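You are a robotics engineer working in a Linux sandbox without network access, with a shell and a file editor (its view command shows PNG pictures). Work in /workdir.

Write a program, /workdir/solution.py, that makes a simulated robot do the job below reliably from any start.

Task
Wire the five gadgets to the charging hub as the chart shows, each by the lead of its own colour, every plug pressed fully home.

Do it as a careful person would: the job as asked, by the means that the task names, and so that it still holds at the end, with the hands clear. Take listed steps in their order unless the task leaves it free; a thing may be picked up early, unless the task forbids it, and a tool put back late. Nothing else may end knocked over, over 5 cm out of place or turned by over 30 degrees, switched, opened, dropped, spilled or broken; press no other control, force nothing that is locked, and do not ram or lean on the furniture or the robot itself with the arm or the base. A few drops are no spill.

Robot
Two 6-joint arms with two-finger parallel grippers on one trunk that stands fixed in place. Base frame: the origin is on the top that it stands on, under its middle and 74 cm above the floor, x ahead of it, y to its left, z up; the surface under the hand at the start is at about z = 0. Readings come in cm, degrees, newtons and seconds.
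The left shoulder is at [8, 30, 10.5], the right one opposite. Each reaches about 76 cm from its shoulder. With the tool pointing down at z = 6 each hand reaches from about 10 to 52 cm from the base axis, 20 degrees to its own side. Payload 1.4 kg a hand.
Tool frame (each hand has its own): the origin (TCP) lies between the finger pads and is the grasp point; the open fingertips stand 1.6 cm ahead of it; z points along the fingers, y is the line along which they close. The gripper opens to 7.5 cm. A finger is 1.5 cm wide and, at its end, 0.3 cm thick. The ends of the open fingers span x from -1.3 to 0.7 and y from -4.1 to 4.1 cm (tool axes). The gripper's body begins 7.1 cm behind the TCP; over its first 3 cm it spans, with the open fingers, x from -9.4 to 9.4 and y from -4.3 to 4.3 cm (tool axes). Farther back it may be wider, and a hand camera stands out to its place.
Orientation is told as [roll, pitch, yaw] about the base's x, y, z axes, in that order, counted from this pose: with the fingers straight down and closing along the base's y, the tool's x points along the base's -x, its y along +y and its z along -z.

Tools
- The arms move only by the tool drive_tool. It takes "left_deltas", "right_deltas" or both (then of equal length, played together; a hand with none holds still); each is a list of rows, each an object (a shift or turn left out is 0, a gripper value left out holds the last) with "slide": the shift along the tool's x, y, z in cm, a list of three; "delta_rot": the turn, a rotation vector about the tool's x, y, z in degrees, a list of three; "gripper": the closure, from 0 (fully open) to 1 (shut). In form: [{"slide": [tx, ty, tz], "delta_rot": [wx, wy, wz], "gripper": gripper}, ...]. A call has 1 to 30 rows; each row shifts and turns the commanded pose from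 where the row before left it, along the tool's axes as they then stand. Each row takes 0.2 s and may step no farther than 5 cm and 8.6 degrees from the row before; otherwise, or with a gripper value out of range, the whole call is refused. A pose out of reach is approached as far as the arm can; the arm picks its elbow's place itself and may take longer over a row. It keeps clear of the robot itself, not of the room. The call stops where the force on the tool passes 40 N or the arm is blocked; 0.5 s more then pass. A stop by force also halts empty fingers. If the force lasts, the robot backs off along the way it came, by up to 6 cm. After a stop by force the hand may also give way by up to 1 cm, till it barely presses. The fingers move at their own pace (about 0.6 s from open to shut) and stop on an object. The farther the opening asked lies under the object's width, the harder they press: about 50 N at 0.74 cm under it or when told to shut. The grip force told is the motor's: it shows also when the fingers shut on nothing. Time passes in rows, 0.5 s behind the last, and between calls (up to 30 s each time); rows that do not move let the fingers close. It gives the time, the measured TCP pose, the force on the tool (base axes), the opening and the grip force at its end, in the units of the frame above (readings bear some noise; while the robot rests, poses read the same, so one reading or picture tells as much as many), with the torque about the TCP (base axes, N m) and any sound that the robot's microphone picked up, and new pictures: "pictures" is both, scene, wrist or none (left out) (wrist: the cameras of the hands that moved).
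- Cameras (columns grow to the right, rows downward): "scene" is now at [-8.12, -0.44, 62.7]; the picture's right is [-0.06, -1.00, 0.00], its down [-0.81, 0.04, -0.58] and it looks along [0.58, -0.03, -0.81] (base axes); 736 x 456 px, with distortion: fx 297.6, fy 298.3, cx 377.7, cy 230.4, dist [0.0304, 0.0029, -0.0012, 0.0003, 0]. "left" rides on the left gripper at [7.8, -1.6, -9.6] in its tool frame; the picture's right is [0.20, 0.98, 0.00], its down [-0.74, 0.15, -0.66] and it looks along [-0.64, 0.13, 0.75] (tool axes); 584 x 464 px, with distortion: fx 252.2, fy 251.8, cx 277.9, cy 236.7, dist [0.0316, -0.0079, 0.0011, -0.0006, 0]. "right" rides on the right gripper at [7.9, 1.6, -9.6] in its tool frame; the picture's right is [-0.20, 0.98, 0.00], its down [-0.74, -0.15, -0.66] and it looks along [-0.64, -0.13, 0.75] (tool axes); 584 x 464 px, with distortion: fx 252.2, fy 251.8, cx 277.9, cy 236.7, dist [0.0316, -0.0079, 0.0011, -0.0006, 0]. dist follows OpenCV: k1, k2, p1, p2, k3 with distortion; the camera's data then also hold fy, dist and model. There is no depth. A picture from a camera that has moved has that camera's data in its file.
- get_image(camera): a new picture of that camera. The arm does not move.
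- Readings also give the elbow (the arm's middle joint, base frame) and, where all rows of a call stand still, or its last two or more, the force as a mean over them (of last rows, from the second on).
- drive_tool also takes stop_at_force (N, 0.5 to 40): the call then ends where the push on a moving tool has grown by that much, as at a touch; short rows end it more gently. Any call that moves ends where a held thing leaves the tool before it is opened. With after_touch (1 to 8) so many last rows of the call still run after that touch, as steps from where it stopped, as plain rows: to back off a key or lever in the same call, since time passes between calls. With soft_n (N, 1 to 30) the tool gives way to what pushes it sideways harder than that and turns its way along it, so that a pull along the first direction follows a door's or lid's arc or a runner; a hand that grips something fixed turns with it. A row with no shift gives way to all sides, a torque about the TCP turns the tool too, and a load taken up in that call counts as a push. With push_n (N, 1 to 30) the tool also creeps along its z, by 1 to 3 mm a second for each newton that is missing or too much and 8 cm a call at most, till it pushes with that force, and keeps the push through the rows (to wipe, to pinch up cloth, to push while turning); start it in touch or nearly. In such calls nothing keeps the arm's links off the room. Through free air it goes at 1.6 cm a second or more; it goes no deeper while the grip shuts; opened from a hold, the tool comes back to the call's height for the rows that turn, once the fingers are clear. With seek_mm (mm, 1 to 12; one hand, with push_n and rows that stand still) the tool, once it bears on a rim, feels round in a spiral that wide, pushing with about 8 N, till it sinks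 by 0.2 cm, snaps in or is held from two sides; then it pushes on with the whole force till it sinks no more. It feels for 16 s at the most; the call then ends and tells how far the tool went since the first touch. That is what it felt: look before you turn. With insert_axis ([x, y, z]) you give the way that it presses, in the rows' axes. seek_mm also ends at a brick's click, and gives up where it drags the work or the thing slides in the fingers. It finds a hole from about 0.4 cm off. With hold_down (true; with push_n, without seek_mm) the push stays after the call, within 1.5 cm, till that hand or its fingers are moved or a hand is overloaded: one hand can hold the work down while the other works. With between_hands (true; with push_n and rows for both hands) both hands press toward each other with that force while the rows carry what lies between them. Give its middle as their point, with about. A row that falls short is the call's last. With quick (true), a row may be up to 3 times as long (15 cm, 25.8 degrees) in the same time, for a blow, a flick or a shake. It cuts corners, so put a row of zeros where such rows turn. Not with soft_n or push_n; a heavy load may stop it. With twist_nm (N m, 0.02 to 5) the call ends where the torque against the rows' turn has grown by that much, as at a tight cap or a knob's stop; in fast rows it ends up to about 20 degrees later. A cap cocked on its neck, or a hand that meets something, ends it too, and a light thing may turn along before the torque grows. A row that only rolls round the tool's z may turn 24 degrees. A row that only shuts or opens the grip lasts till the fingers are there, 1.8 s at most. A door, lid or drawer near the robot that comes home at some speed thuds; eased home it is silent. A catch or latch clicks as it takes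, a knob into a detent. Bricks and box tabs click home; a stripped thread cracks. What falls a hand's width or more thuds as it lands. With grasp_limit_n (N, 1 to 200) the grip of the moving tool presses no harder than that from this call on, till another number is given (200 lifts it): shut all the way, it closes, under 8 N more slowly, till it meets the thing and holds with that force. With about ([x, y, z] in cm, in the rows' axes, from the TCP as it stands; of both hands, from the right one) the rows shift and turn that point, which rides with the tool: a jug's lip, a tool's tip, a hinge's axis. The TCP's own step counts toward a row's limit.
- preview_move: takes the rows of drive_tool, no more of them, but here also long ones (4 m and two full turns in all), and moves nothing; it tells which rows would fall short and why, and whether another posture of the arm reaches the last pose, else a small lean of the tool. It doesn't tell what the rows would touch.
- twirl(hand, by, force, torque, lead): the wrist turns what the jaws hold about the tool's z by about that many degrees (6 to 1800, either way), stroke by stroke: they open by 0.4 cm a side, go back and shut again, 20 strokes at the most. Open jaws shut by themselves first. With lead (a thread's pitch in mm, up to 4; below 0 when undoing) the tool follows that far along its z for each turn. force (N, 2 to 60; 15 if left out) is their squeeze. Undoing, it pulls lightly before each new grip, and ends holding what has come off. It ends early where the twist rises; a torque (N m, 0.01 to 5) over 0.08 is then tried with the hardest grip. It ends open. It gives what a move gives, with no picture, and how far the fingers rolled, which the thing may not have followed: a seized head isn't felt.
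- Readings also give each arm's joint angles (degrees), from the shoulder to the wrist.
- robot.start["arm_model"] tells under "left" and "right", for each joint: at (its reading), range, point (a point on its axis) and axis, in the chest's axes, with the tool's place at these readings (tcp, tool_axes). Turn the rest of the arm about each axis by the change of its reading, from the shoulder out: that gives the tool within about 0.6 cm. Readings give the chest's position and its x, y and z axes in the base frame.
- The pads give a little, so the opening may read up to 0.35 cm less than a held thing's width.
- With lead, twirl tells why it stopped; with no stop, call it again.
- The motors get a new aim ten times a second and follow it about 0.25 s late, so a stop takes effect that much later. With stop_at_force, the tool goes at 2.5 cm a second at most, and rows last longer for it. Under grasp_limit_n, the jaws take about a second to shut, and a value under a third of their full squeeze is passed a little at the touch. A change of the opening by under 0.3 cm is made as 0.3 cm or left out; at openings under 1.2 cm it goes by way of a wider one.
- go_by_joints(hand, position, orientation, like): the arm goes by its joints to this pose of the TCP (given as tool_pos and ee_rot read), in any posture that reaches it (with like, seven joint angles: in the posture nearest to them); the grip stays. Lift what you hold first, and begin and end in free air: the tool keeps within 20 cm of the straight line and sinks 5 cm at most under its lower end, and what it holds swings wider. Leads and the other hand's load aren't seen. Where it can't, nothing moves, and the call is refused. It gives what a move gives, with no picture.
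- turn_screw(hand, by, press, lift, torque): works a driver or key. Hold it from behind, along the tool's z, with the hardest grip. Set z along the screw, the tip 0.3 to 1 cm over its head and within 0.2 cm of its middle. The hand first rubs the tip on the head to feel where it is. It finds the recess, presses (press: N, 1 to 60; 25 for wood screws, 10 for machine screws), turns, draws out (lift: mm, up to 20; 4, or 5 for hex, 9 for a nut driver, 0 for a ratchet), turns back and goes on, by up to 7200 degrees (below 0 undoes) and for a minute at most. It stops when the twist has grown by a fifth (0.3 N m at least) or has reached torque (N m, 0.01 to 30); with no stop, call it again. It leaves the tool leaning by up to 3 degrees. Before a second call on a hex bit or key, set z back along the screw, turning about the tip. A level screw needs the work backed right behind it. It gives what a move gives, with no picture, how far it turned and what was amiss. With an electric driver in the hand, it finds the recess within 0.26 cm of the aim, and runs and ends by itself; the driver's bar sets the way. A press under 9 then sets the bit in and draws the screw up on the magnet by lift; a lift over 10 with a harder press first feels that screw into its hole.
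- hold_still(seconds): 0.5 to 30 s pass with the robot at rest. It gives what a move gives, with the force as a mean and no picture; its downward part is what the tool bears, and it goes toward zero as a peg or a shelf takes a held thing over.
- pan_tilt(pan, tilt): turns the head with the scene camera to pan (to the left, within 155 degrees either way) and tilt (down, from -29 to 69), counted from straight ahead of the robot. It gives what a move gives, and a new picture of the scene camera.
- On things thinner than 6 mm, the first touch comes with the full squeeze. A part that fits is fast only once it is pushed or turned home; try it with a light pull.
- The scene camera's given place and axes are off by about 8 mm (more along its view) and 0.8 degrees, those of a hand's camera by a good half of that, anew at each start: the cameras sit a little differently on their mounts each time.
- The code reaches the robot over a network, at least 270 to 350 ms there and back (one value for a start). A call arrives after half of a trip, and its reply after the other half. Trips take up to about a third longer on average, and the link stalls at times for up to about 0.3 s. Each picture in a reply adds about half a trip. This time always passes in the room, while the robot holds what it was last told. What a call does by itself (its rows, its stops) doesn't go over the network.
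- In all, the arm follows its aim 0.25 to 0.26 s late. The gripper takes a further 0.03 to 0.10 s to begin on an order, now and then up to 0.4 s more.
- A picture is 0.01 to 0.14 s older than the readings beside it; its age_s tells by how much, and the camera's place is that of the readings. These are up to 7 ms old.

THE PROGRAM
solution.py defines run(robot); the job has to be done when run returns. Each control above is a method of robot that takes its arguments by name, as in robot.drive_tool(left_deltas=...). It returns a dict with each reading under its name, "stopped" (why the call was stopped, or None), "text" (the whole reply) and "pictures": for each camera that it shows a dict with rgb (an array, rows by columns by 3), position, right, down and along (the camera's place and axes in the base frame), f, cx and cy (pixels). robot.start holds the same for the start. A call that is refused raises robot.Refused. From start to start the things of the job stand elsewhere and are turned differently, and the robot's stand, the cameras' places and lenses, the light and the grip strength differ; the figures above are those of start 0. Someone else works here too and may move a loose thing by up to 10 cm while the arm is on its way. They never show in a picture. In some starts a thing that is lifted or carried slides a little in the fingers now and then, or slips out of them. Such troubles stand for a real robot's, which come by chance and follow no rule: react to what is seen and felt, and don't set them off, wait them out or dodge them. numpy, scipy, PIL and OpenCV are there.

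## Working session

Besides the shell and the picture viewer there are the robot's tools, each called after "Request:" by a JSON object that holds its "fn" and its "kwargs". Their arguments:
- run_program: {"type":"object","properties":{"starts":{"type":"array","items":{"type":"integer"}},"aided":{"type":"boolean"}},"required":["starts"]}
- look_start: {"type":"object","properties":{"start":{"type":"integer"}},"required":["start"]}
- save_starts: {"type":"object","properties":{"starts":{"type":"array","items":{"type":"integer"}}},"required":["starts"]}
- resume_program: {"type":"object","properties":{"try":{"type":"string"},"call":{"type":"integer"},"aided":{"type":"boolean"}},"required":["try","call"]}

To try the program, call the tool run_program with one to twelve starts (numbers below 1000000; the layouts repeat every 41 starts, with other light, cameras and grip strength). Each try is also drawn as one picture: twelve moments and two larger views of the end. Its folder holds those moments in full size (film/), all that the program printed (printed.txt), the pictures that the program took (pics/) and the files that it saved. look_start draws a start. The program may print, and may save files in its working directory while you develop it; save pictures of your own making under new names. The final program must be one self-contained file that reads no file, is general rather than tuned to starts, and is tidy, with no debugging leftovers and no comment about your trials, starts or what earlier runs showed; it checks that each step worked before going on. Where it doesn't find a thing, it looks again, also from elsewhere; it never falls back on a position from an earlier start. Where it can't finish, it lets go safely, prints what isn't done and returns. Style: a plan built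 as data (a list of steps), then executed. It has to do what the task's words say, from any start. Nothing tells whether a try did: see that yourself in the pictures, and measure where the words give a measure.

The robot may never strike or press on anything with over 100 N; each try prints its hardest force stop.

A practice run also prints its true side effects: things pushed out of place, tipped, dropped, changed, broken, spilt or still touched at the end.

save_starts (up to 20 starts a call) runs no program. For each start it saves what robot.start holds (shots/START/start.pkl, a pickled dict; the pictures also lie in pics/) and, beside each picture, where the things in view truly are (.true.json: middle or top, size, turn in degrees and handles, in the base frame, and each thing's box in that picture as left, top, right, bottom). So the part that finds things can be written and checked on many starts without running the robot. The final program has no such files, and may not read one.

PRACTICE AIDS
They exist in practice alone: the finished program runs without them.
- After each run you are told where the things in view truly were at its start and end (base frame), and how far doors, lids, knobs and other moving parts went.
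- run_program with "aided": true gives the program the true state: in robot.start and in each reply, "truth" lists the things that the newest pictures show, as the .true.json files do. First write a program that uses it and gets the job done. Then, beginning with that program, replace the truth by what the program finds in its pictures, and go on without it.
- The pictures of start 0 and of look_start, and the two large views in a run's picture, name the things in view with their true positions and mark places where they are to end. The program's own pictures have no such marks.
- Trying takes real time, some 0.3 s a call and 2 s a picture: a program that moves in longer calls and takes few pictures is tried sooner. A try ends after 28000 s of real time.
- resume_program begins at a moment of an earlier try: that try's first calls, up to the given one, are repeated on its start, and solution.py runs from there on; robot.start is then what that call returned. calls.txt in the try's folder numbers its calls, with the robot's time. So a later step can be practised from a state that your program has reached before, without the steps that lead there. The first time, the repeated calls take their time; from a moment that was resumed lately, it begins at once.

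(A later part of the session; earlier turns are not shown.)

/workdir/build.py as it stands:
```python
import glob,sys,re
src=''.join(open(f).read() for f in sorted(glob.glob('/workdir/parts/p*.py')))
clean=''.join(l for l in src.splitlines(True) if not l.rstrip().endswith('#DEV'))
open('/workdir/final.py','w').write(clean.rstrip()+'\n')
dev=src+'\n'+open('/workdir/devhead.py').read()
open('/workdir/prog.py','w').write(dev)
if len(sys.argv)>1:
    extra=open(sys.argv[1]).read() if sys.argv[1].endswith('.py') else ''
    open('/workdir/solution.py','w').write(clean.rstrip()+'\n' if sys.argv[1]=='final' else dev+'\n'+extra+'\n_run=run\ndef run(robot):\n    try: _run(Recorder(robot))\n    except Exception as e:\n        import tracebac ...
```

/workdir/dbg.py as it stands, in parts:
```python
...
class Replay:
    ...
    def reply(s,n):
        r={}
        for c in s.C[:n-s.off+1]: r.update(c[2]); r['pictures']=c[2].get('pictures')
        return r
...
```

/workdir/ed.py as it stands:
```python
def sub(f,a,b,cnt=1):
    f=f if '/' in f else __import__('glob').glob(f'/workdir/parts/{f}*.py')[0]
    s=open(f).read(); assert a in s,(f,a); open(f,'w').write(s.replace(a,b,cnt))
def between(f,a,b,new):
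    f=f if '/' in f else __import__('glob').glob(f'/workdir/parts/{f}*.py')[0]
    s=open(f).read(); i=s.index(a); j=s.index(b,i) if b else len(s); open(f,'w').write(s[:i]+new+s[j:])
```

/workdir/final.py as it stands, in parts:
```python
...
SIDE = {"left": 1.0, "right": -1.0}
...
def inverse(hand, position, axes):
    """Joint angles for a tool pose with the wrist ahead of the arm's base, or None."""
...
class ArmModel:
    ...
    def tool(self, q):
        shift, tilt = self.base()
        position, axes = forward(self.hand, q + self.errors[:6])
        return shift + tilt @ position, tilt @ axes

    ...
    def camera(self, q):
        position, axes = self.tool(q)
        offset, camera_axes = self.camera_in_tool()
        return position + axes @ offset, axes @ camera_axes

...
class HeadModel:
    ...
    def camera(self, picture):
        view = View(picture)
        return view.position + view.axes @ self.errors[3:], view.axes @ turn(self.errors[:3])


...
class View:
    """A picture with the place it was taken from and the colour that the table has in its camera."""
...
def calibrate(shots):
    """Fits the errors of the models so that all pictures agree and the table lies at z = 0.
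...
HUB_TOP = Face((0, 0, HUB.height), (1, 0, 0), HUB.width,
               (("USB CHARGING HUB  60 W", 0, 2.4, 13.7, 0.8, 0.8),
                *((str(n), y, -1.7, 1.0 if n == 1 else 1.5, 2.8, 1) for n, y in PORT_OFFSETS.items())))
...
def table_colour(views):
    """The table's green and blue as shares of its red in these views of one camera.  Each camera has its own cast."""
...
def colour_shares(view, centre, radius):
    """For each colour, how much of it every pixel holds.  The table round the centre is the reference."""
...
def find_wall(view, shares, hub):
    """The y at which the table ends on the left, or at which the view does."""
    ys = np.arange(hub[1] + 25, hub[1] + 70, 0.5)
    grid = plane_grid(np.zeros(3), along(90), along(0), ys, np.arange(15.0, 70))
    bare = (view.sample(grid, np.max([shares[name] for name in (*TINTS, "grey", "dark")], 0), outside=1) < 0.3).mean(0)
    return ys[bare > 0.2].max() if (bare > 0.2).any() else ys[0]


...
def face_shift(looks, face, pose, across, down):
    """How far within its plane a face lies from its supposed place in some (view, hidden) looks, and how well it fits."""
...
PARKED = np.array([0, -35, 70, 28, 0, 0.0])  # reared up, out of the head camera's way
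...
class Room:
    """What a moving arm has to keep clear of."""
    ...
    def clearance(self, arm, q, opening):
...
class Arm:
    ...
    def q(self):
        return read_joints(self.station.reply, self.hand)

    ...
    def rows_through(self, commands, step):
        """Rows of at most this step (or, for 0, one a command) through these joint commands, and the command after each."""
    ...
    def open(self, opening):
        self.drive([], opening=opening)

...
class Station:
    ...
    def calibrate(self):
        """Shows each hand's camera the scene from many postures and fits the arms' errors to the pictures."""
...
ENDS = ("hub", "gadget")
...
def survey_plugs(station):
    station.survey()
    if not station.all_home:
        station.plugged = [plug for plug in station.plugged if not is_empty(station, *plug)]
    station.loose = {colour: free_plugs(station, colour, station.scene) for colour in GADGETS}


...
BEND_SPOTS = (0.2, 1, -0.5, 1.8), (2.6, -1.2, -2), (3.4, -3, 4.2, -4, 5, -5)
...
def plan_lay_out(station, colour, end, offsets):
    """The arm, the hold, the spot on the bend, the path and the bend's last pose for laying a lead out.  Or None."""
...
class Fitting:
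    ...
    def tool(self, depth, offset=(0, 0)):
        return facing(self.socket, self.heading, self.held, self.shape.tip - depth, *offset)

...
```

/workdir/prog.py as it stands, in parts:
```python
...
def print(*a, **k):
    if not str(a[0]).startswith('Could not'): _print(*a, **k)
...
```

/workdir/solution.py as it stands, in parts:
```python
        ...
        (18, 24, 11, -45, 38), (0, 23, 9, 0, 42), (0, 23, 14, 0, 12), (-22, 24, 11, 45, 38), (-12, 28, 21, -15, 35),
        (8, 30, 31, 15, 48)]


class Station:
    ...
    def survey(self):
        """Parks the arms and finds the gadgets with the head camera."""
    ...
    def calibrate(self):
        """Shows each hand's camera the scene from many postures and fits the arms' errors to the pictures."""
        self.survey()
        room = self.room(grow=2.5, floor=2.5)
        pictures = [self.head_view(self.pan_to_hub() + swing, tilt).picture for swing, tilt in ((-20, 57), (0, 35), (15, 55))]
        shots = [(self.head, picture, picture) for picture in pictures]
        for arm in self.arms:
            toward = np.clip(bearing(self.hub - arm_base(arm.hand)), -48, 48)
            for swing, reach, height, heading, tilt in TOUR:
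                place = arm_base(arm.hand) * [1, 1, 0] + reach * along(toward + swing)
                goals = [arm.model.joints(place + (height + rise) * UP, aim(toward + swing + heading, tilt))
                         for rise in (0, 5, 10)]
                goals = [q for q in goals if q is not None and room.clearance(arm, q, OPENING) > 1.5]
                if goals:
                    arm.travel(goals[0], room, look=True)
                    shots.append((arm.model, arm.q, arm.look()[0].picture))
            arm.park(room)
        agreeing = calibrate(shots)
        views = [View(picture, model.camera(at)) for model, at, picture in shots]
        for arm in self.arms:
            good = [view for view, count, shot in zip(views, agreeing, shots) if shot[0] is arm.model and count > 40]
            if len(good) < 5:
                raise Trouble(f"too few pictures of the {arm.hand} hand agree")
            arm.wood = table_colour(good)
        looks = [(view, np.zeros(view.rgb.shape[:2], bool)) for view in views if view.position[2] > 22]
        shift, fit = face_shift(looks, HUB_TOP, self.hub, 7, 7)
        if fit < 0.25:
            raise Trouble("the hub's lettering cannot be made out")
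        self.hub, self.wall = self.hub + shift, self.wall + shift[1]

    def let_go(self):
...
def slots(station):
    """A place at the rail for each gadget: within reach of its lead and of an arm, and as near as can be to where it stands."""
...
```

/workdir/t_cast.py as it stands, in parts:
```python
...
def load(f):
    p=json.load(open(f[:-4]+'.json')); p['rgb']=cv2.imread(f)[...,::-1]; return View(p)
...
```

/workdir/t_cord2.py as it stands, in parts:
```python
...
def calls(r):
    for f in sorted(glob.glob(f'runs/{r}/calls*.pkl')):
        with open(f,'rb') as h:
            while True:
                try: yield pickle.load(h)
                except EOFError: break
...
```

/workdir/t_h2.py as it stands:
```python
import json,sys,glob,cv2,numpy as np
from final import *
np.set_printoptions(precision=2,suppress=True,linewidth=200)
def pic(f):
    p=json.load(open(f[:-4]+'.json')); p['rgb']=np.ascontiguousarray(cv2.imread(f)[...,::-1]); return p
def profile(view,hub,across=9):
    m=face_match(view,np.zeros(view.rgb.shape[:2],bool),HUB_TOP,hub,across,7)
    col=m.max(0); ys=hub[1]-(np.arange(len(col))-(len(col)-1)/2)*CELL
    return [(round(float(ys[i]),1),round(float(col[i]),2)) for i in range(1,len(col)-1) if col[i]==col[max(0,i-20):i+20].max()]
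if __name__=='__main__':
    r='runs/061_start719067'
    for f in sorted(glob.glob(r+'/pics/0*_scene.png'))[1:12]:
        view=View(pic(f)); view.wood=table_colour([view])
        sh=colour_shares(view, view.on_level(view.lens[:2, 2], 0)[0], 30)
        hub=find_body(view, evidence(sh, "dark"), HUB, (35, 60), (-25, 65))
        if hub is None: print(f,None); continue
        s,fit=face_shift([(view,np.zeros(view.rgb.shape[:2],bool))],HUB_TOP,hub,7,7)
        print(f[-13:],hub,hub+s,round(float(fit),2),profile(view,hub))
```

```bash
cd /workdir && cat > t_h6.py <<'E'
import pickle,re,time,os
from t_h2 import *
r='runs/061_start622417'; s=pickle.load(open('shots/622417/start.pkl','rb'))
class R: start=s; Refused=Exception
st=Station(R); models={a.hand:a.model for a in st.arms}; shots=[]
def joints(p,c):
    v=View(p); m=models[c]; axes=v.axes@m.mount[1].T; return inverse(c,v.position-axes@m.mount[0],axes)
if os.path.exists('v622.pkl'):
    st.head.errors,models['left'].errors,models['right'].errors,st.hub=pickle.load(open('v622.pkl','rb'))
else:
    for f in sorted(glob.glob(r+'/pics/0[0-5]*.png')):
        n,c=re.findall(r'(\d+)_(\w+).png',f)[0]; n=int(n)
        if not 12<=n<56: continue
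        p=pic(f)
        shots.append((st.head,p,p) if c=='scene' else (models[c],joints(p,c),p))
    print(calibrate(shots))
    views=[View(p,m.camera(at)) for m,at,p in shots]
    hub=np.array([48.36,26.44,0]); sh,fit=face_shift([(v,np.zeros(v.rgb.shape[:2],bool)) for v in views if v.position[2]>22],HUB_TOP,hub,7,7); st.hub=hub+sh
    pickle.dump((st.head.errors,models['left'].errors,models['right'].errors,st.hub),open('v622.pkl','wb'))
st.wall=77.445+st.hub[1]-26.44
st.wood=table_colour([View(pic(r+'/pics/009_scene.png'))])
p=pic(r+'/pics/014_scene.png'); v=View(p,st.head.camera(p),st.wood)
true=find_wall(v,colour_shares(v,st.hub-[15,0,0],25),st.hub); print(st.hub,'believed',st.wall,'new',true)
st.ports=dict(blue=1,yellow=2,red=3,green=4,white=5); st.reply=dict(s)
for a in st.arms:
    a.parked=True; q=PARKED; g=SIDE[a.hand]; st.reply[a.hand+'_joint angles']=[-g*q[0],q[1],0,q[2],q[3],90-g*q[4],-g*q[5]]
for n,col in ((145,'red'),(230,'blue'),(246,'blue'),(263,'blue'),(279,'blue')):
    p=pic(f'{r}/pics/{n}_scene.png'); st.head_view=lambda *a:View(p,st.head.camera(p),st.wood)
    st.plugged=[('red',e) for e in ENDS if n>200]
    survey_plugs(st)
    plan=next(filter(None,(plan_lay_out(st,col,'gadget',o) for o in BEND_SPOTS)),None)
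    if not plan: print(n,None); continue
    arm,hold,spot,path,bend=plan; st.misses=[]
    arm.told=path[0]; rows=arm.rows_through(path,1.5)
    room=Room(((0,-300,0,1,1,1),),true,-50); arm.shyness=-100
    print(n,spot,bend,len(rows)); print('  ',' '.join('%d:%.0f/%.1f'%(k+1,arm.model.tool(q)[0][2],room.clearance(arm,q,0.3)) for k,(_,q) in enumerate(rows) if k<45 and k%2==0)); arm.shyness=0
E
python3 t_h6.py; sed -n 165,240p runs/061_start622417/calls.txt | tr '\n' ';' | sed 's/ s drive_tool//g'
```

```text
[1540 1625 2141 1582  976  813 1160 1381  592  660  747  790 1257  935 1821  785 1293 1750 1846  876 1491  700  161 1294 1994 2134]
[47.27 24.55  0.  ] believed 75.5594027683884 new 73.0544027683884
145 [ 14.03  58.32 125.38] [ 12.09  58.92 100.2 ] 68
   1:5/2.1 3:8/2.1 5:11/2.1 7:14/2.1 9:17/2.1 11:19/3.4 13:21/4.9 15:23/6.3 17:26/7.6 19:27/8.4 21:29/9.3 23:29/8.4 25:29/7.4 27:29/6.5 29:29/5.5 31:29/5.0 33:29/4.1 35:29/3.7 37:29/3.3 39:29/2.6 41:27/2.7 43:26/2.7 45:25/2.6
230 [ 19.31  61.3  110.29] [ 15.89  53.05 106.5 ] 49
   1:5/-1.2 3:8/-1.2 5:11/-1.2 7:13/-1.2 9:16/-0.5 11:18/0.8 13:21/1.9 15:22/3.4 17:22/4.5 19:22/5.7 21:22/6.8 23:22/8.0 25:22/9.2 27:22/10.4 29:20/10.2 31:19/9.1 33:18/8.5 35:16/7.7 37:14/7.5 39:12/7.3 41:10/7.2 43:8/7.1 45:5/7.1
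246 [ 18.7   61.65 105.72] [15.45 57.02 66.  ] 52
   1:5/-1.7 3:8/-1.7 5:11/-1.7 7:14/-1.7 9:16/-0.9 11:18/0.3 13:21/1.5 15:22/3.6 17:22/5.5 19:22/7.1 21:22/8.8 23:22/10.4 25:22/12.2 27:22/13.9 29:22/15.7 31:21/16.4 33:20/14.5 35:18/12.7 37:17/10.6 39:15/9.4 41:13/8.1 43:11/6.9 45:9/6.0
263 [ 17.43  60.47 103.58] [13.96 55.82 69.3 ] 50
   1:5/-0.6 3:8/-0.6 5:11/-0.6 7:13/-0.6 9:16/-0.6 11:18/0.6 13:20/2.2 15:22/3.7 17:22/5.1 19:22/6.5 21:22/7.9 23:22/9.4 25:22/11.0 27:22/12.6 29:21/13.1 31:19/11.4 33:18/9.7 35:17/8.6 37:15/7.7 39:13/7.0 41:11/6.3 43:9/5.8 45:7/5.4
279 [14.11 55.8  77.04] [ 13.84  59.04 100.2 ] 51
   1:5/4.1 3:8/4.1 5:11/4.1 7:14/4.1 9:17/4.2 11:19/5.5 13:21/6.9 15:22/7.3 17:22/6.2 19:22/5.0 21:22/3.8 23:22/3.6 25:22/2.6 27:22/2.3 29:22/1.6 31:20/0.8 33:19/0.1 35:17/-0.0 37:16/-1.0 39:14/-1.5 41:13/-1.1 43:11/-0.7 45:8/-0.3
165 430.1;166 432.7;167 435.7;168 437.2;169 439.4;170 440.6;171 446.7;172 450.2;173 453.7;174 456.2;175 457.8;176 460.1;177 461.9;178 463.0 s go_by_joints;179 465.9;180 467.2 s pan_tilt;181 475.6;182 480.7;183 482.4;184 483.9;185 484.9;186 486.1;187 487.6;188 494.5;189 499.0;190 501.3;191 502.8;192 504.4;193 508.1;194 509.2 s go_by_joints;195 512.1;196 513.4 s pan_tilt;197 520.8;198 525.2;199 527.0;200 528.0;201 529.7;202 531.0;203 532.6;204 535.0;205 537.8;206 539.1;207 540.9;208 545.1;209 546.2 s go_by_joints;210 549.0;211 550.3 s pan_tilt;212 557.9;213 562.4;214 564.1;215 565.2;216 566.7;217 567.9;218 569.5;219 571.3;220 572.9;221 574.2;222 575.8;223 577.3;224 581.5;225 582.5 s go_by_joints;226 585.7;227 587.0 s pan_tilt;228 594.5;229 598.6;230 600.4;231 601.8;232 603.6;233 605.2;234 612.3;235 617.5;236 618.6;237 619.9;238 621.7;239 625.0;240 626.1 s go_by_joints;
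```

```bash
cd /workdir && python3 - <<'E'
import glob,re
r='runs/061_start622417'
S=sorted(int(re.findall(r'(\d+)_scene',f)[0]) for f in glob.glob(r+'/pics/*_scene.png'))[1:]
C=[l.split() for l in open(r+'/calls.txt')]
P=[int(c[0]) for c in C if c[3]=='pan_tilt']
m=dict(zip(S,P)); print(len(S),len(P))
for a in (124,145,213,230,246,263,279):
    i=m[a]; j=P[P.index(i)+1]
    print(a,i,[round(float(C[k][1])-float(C[k-1][1]),1) for k in range(i,j)])
E
sed -i 's/if k<45 and k%2==0/if k%3==0/' t_h6.py && sed -i "s/((145,'red'),/((124,'red'),(145,'red'),/" t_h6.py && python3 t_h6.py | head -5
```

```text
54 54
124 100 [8.6, 5.1, 1.7, 1.1, 1.1, 1.6, 1.5, 1.4, 6.9, 7.0, 1.4, 1.7, 1.2, 1.7, 3.9, 1.0, 2.9, 1.3]
145 118 [7.7, 4.3, 1.8, 1.5, 1.2, 1.4, 6.9, 6.9, 2.6, 1.2, 1.3, 1.8, 3.9, 1.1, 2.8, 1.3]
213 180 [8.4, 5.1, 1.7, 1.5, 1.0, 1.2, 1.5, 6.9, 4.5, 2.3, 1.5, 1.6, 3.7, 1.1, 2.9, 1.3]
230 196 [7.4, 4.4, 1.8, 1.0, 1.7, 1.3, 1.6, 2.4, 2.8, 1.3, 1.8, 4.2, 1.1, 2.8, 1.3]
246 211 [7.6, 4.5, 1.7, 1.1, 1.5, 1.2, 1.6, 1.8, 1.6, 1.3, 1.6, 1.5, 4.2, 1.0, 3.2, 1.3]
263 227 [7.5, 4.1, 1.8, 1.4, 1.8, 1.6, 7.1, 5.2, 1.1, 1.3, 1.8, 3.3, 1.1, 2.8, 1.3]
279 242 [8.7, 3.5, 1.8, 1.0, 1.6, 1.3, 1.6, 6.9, 3.5, 4.2, 1.3, 1.8, 4.0, 1.0, 2.9, 1.3]
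[47.27 24.55  0.  ] believed 75.5594027683884 new 73.0544027683884
124 [ 21.53  45.13 144.28] [ 13.14  59.24 105.22] 72
   1:5/17.0 4:9/17.1 7:13/17.0 10:18/17.4 13:20/19.0 16:23/20.4 19:25/21.4 22:29/22.2 25:29/18.7 28:29/15.1 31:29/11.9 34:29/8.6 37:29/5.9 40:29/3.7 43:29/2.4 46:27/2.3 49:25/2.3 52:22/2.0 55:19/0.9 58:17/-0.2 61:14/-1.2 64:10/-0.7 67:7/-0.2 70:3/0.3
145 [ 14.03  58.32 125.38] [ 12.09  58.92 100.2 ] 68
   1:5/2.1 4:9/2.1 7:14/2.1 10:18/2.7 13:21/4.9 16:24/7.0 19:27/8.4 22:29/8.9 25:29/7.4 28:29/6.0 31:29/5.0 34:29/4.0 37:29/3.3 40:28/2.6 43:26/2.7 46:24/2.6 49:21/1.8 52:19/0.7 55:16/-0.4 58:13/-0.9 61:10/-0.4 64:6/0.1 67:3/0.6
```

```bash
cd /workdir && python3 - <<'E'
from ed import *
sub('p6_station','''        shift, fit = face_shift(looks, HUB_TOP, self.hub, 7, 7)
''','''        shift, fit = face_shift(looks, HUB_TOP, self.hub, 14, 7)  # from the head alone, a half hidden hub may seem whole ports off
''')
sub('p6_station','''        self.hub, self.wall = self.hub + shift, self.wall + shift[1]
''','''        self.hub = self.hub + shift
        leftward = View(pictures[-1], self.head.camera(pictures[-1]), self.wood)
        self.wall = find_wall(leftward, colour_shares(leftward, self.hub - [15, 0, 0], 25), self.hub) - WALL_GAP
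''')
sub('p6_station','''        (8, 30, 31, 15, 48)]
''','''        (8, 30, 31, 15, 48)]
WALL_GAP = 0.6  # kept free before the wall, for the error of its measure
''')
E
python3 build.py final && python3 t_unused.py && diff final_061.py solution.py; sed -n 2330,2566p solution.py
```

```text
unused def run
unused attrs set()
longest 145
1211a1212
> WALL_GAP = 0.6  # kept free before the wall, for the error of its measure
1358c1359
<         shift, fit = face_shift(looks, HUB_TOP, self.hub, 7, 7)
---
>         shift, fit = face_shift(looks, HUB_TOP, self.hub, 14, 7)  # from the head alone, a half hidden hub may seem whole ports off
1361c1362,1364
<         self.hub, self.wall = self.hub + shift, self.wall + shift[1]
---
>         self.hub = self.hub + shift
>         leftward = View(pictures[-1], self.head.camera(pictures[-1]), self.wood)
>         self.wall = find_wall(leftward, colour_shares(leftward, self.hub - [15, 0, 0], 25), self.hub) - WALL_GAP
        for _ in range(3):
            if is_begun(station, colour) or not is_draped(station, colour) or is_arched(station, colour) or not draw_off(station, colour):
                break
            survey_plugs(station)


# ---------------------------------------------------------------- plugging in

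FIRM_TILT = 55  # a flatter hand presses harder for the same load on the wrist
FEEL = 2.5
WRIST_LAG = 27.0  # the robot takes an arm for blocked when a joint lags much more than this
SEARCH = ((0, 0), (0, 0), (0, -0.3), (0, 0.3), (0.3, 0), (-0.3, 0), (0, -0.6), (0, 0.6), (0, 0))


class Fitting:
    """A plug in the hand before its socket."""

    def __init__(self, station, arm, colour, end, tilt):
        self.station, self.arm, self.colour = station, arm, colour
        self.shape = plug_shape(colour, end)
        self.body, self.pose, self.socket = station.socket(colour, end)
        self.heading = self.pose[2]
        self.held = held_as_planned(self.shape, tilt)
        self.bias = np.zeros(2)  # by how much the tip comes to rest beside its aim
        self.snaps_before = station.snaps

    @property
    def plug(self):
        position, axes = self.arm.pose
        return position + axes @ self.held[0], axes @ self.held[1]

    @property
    def tip(self):
        """Where the metal tip is from the socket's mouth: inward, to the left and up."""
        place, axes = self.plug
        return (place + self.shape.tip * axes[:, 0] - self.socket) @ rz(self.heading)

    @property
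    def snapped(self):
        return self.station.snaps > self.snaps_before

    @property
    def gives_way(self):
        """Whether the tip has gone deeper than the socket is, so that the gadget must be sliding."""
        return self.tip[0] > self.shape.tip + 1.2

    @property
    def lookout(self):
        return self.tool(self.shape.tip - STAND_OFF, (0, LOOK_RISE))

    def tool(self, depth, offset=(0, 0)):
        return facing(self.socket, self.heading, self.held, self.shape.tip - depth, *offset)

    def command(self, depth, offset, force):
        """The joint command that puts the tip there and pushes straight inward with this force."""
        q = self.arm.model.joints(*self.tool(depth, offset - self.bias))
        if q is None:
            raise Trouble(f"the {self.arm.hand} arm cannot reach the socket")
        return q + self.arm.middle_lead + self.arm.model.lead_for_force(q, force * along(self.heading), self.held[0])

    def check_grip(self):
        if abs(self.arm.opening + 0.1 - self.shape.width) > 0.25:
            raise Trouble(f"the {self.colour} plug has slipped")

    def allow_for_droop(self, droop):
        """Takes it that the tip hangs so much lower than the handle's rear, as far as a flatter hand can make up for it."""
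        place, axes = self.held
        pitch = np.clip(np.degrees(droop / (self.shape.length + self.shape.tip)), 0, max(FIRM_TILT - tilt_of(axes.T), 0))
        self.held = place + self.shape.length * axes @ (ry(pitch)[:, 0] - along(0)), axes @ ry(pitch)

    def see_plug(self):
        """Finds the handle's rear between the fingers.  If it is high, the cord had lifted it while the nose lay on the table."""
        self.check_grip()
        view, _ = self.arm.look()
        shift, fit = find_held(view, colour_shares(view, self.socket - [10, 0, 0], 12), self.colour, self.shape, self.plug)
        if fit > 0.35:
            self.held = self.held[0] + self.held[1][:, 1:] @ shift, self.held[1]
            self.allow_for_droop(shift[1] - 0.3)

    def see_socket(self, within):
        """Corrects the socket's place by the lettering round it; False if that is not seen so near its supposed place."""
        view, hidden = self.arm.look()
        place, axes = self.plug
        plugs = [place + block(-3.6, 0, self.shape.width, -0.6, 0.6) @ axes.T, *plugs_in(self.station)]
        shift, fit = find_face(view, hidden | covered(view, plugs, 1), self.body, self.pose)
        if fit < 0.45 or np.hypot(*shift[1:]) > within:
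            return False
        self.pose, self.socket = self.pose + shift * [1, 1, 0], self.socket + shift * [1, 1, 0]
        self.socket[2] = SOCKET_HEIGHT + shift[2]
        return True

    def touch(self):
        """Sets the tip on the face just above the socket, which tells how deep the plug sits in the fingers."""
        self.arm.move(*self.tool(-1.5), step=1.5, look=True)
        self.see_socket(0.5)
        self.arm.move(*self.tool(-0.4, (0, 0.45)), step=0.8)
        self.arm.drive([self.command(0, np.array([0, 0.45]), FEEL)], step=0.5)
        for _ in range(3):
            if self.arm.exerted(along(self.heading), self.held[0]) > 0.6 * FEEL:
                break
            self.arm.drive([self.command(self.tip[0] + 0.2, np.array([0, 0.45]), FEEL)], step=0.5)
        self.arm.drive([self.command(self.tip[0], np.array([0, 0.55]), FEEL)], step=0.5, look=True)
        self.see_socket(0.4)
        if abs(self.tip[0]) > 1.3:
            raise Trouble(f"the {self.colour} plug does not meet the {self.body.name} where it should")
        self.held = self.held[0] - self.tip[0] * self.held[1][:, 0], self.held[1]

    def find_mouth(self):
        """Rubs the tip over the face in shrinking circles till it sinks in or no longer follows the circles' centre."""
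        last_aim, last_tip = np.zeros(2), np.full(2, np.inf)
        for centre in np.array(SEARCH, float):
            circles = [centre + radius * along(60 * k)[:2] for k, radius in enumerate(np.linspace(0.9, 0.25, 24))]
            self.arm.drive([self.command(0, offset, FEEL) for offset in (*circles, centre)], step=0)
            caught = distance(centre - self.bias, last_aim) > 0.25 and distance(self.tip[1:], last_tip) < 0.08
            if self.tip[0] > 0.1 or caught:
                return
            last_aim, last_tip = centre - self.bias, self.tip[1:]
            self.bias += 0.8 * (self.tip[1:] - centre)

    def straighten(self, leeway):
        """A tip that enters the mouth only with the handle held high droops: the hand turns about it till the plug is level."""
        if self.tip[2] > leeway + 0.15:
            self.allow_for_droop(self.tip[2] - leeway)
            self.arm.drive([self.command(self.tip[0], self.tip[1:], FEEL)], step=0.6)

    def press(self):
        """Presses harder and harder, with a wiggle against jamming, till the plug snaps home."""
        per_newton = abs(self.arm.model.lead_for_force(self.arm.q, along(self.heading), self.held[0])).max()
        hardest = min((WRIST_LAG - 1) / per_newton, 28)
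        centre, last = 0.5 * self.tip[1:], FEEL
        for force in (11, 17, hardest, hardest):
            depth = self.tip[0] + 0.02 * (force - last) + 0.1
            self.arm.drive([self.command(depth, centre + 0.5 * along(60 * k)[:2], min(last + 1.5 * k, force))
                            for k in range(12)] + [self.command(depth, centre, force)], step=0)
            last = force
            if self.snapped or self.gives_way:
                break
        self.arm.drive([self.command(self.tip[0] - 0.025 * last, centre, FEEL)], step=2.0)

    def regrip(self, tilt):
        """Takes a plug that sticks in its socket anew, with more of the fingers on it."""
        depth, offset = self.tip[0], self.tip[1:]
        self.arm.drive([self.command(depth, offset + self.bias, 0)], opening=self.shape.width + 0.8, still=2)
        axes = aim(0, tilt)
        self.held = (np.array([1.75, 0, 0.9]) + axes @ FINGER_HEEL) @ axes, axes.T
        self.arm.settle(*self.tool(depth, offset), within=0.12, step=1.0)
        self.arm.shut()
        self.check_grip()

    def seat(self):
        """Presses the plug home.  One that sticks is taken anew: steeply if it has to be levelled, else with a flatter hand."""
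        self.straighten(0.2)
        self.press()
        for _ in range(2):
            if self.snapped or self.gives_way or self.tip[0] < 0.2:
                break
            self.regrip(PLUG_TILT if self.tip[2] > 0.25 else FIRM_TILT)
            self.straighten(-0.15)
            self.press()

    def withdraw(self):
        """Wiggles the plug out and backs off.  Gives False if it stays stuck."""
        for force in (-8, -14, -20) if self.tip[0] > 0.2 else (0,):
            centre, depth = self.tip[1:], self.tip[0]
            self.arm.drive([self.command(depth - 0.1 * k, centre + 0.4 * along(60 * k)[:2], force * k / 8) for k in range(1, 9)], step=0)
            if self.tip[0] < -0.5 or not force:
                self.arm.move(*self.tool(-STAND_OFF), step=1.5)
                return True
        return False

    def release(self):
        self.arm.drive([self.command(self.tip[0], self.tip[1:] + self.bias, 0)], opening=self.shape.width + 1.2, still=3)
        position, axes = self.arm.pose
        lifted = position + 3 * UP - 0.5 * along(self.heading), axes
        self.arm.follow(self.arm.straight(lifted) + self.arm.straight((position + 7 * UP - 4 * along(self.heading), axes), lifted),
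                        step=1.5)


def insert(station, arm, colour, end):
    fitting = Fitting(station, arm, colour, end, tilt_of(arm.pose[1]))
    carry_plug(station, arm, fitting.lookout)
    if not fitting.see_socket(1.4):
        raise Trouble(f"the {fitting.body.name} is no longer where it was")
    arm.move(*viewpoint(arm, fitting.socket, fitting.heading, fitting.held), step=2.0, look=True)
    fitting.see_plug()
    with contextlib.suppress(Trouble):
        fitting.touch()
        fitting.find_mouth()
        fitting.seat()
    if not fitting.snapped:
        if fitting.withdraw():
            raise Trouble(f"the {colour} plug does not go into the {fitting.body.name}")
        station.stuck.append((colour, end))
    station.plugged.append((colour, end))
    fitting.release()


def press_again(station, arm, colour, end):
    """Takes a plug in its socket once more and presses it.  If it is not there, it has to be plugged in anew."""
    fitting = Fitting(station, arm, colour, end, PLUG_TILT)
    arm.travel(arm.model.joints(*fitting.lookout), station.room(), opening=fitting.shape.width + 1.2, look=True)
    if not fitting.see_socket(1.4):
        raise Trouble(f"the {fitting.body.name} is no longer where it was")
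    for rise in (2.5, -0.3):
        arm.settle(*fitting.tool(fitting.shape.tip - 0.4, (0, rise)), within=0.12, step=1.5)
    if fitting.tip[2] > 0.5:
        raise Trouble("something holds the hand up")
    fitting.held = fitting.held[0] + 0.3 * fitting.held[1][:, 2], fitting.held[1]
    arm.shut()
    if arm.opening < 0.8:
        station.plugged.remove((colour, end))
    else:
        with contextlib.suppress(Trouble):
            fitting.press()
    fitting.release()


def make_handy(station, colour, end, pose):
    """Shifts a plug toward where it can be taken from behind, by the gentlest means at hand.  Gives False if there is none."""
    return (relay(station, colour, end, pose, (0, 9, -9))
            or abs(pose[2]) > 100 and relay(station, colour, end, pose, (0, 9, -9), part_way=True)
            or tug(station, colour, end) or relay(station, colour, end, pose, (17, -17)))


def make_ready(station, colour, end):
    """Looks round and, if this socket is out of place or out of reach, stands its gadget or all of them against the rail."""
    survey_plugs(station)
    for colours in ([colour], GADGETS):
        slot = slots(station)[colour]
        moved = astray(station, {colour: slot}) and not stands_at(station, colour, slot, 1.5 if end == "gadget" else 12)
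        if moved or not arms_for_socket(station, colour, end):
            with contextlib.suppress(Trouble):
                stand_gadgets(station, colours)
            station.let_go()
            survey_plugs(station)
```

```bash
cd /workdir && cp solution.py final_062.py && rm -rf parts_062 && cp -r parts parts_062 && sed -n '1,/st.reply\[a.hand/p' t_h6.py > t_h7.py && cat >> t_h7.py <<'E'
f=sorted(glob.glob(r+'/pics/*_scene.png'),key=lambda f:int(re.findall(r'pics/(\d+)',f)[0]))[-1]
p=pic(f); st.head_view=lambda *a:View(p,st.head.camera(p),st.wood); st.survey()
for c,q in st.gadgets.items(): print(c,q,'off slot',q-slots(st)[c],c in st.measured)
E
python3 t_h7.py; python3 - <<'E'
import random,glob
used={int(r.split('start')[1].split('_')[0]) for r in glob.glob('/workdir/runs/*_start*')}
out=[]
for lay in (9,12,None,None):
    while True:
        s=random.randrange(1000,1000000)
        if s not in used and (lay is None or s%41==lay): break
    out.append((s,s%41))
print(out)
E
```

```text
[47.27 24.55  0.  ] believed 75.5594027683884 new 73.0544027683884
red [48.52 52.52  0.42] off slot [0.1  0.02 0.42] True
blue [46.72 41.58 -3.76] off slot [-0.45 -0.2  -3.76] True
white [48.22  8.09  0.07] off slot [0.05 0.   0.07] True
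yellow [47.42 -2.83 -0.14] off slot [ 0.09 -0.01 -0.14] True
green [ 47.11 -15.57   0.34] off slot [0.08 0.02 0.34] True
[(776262, 9), (237607, 12), (95421, 14), (489213, 1)]
```

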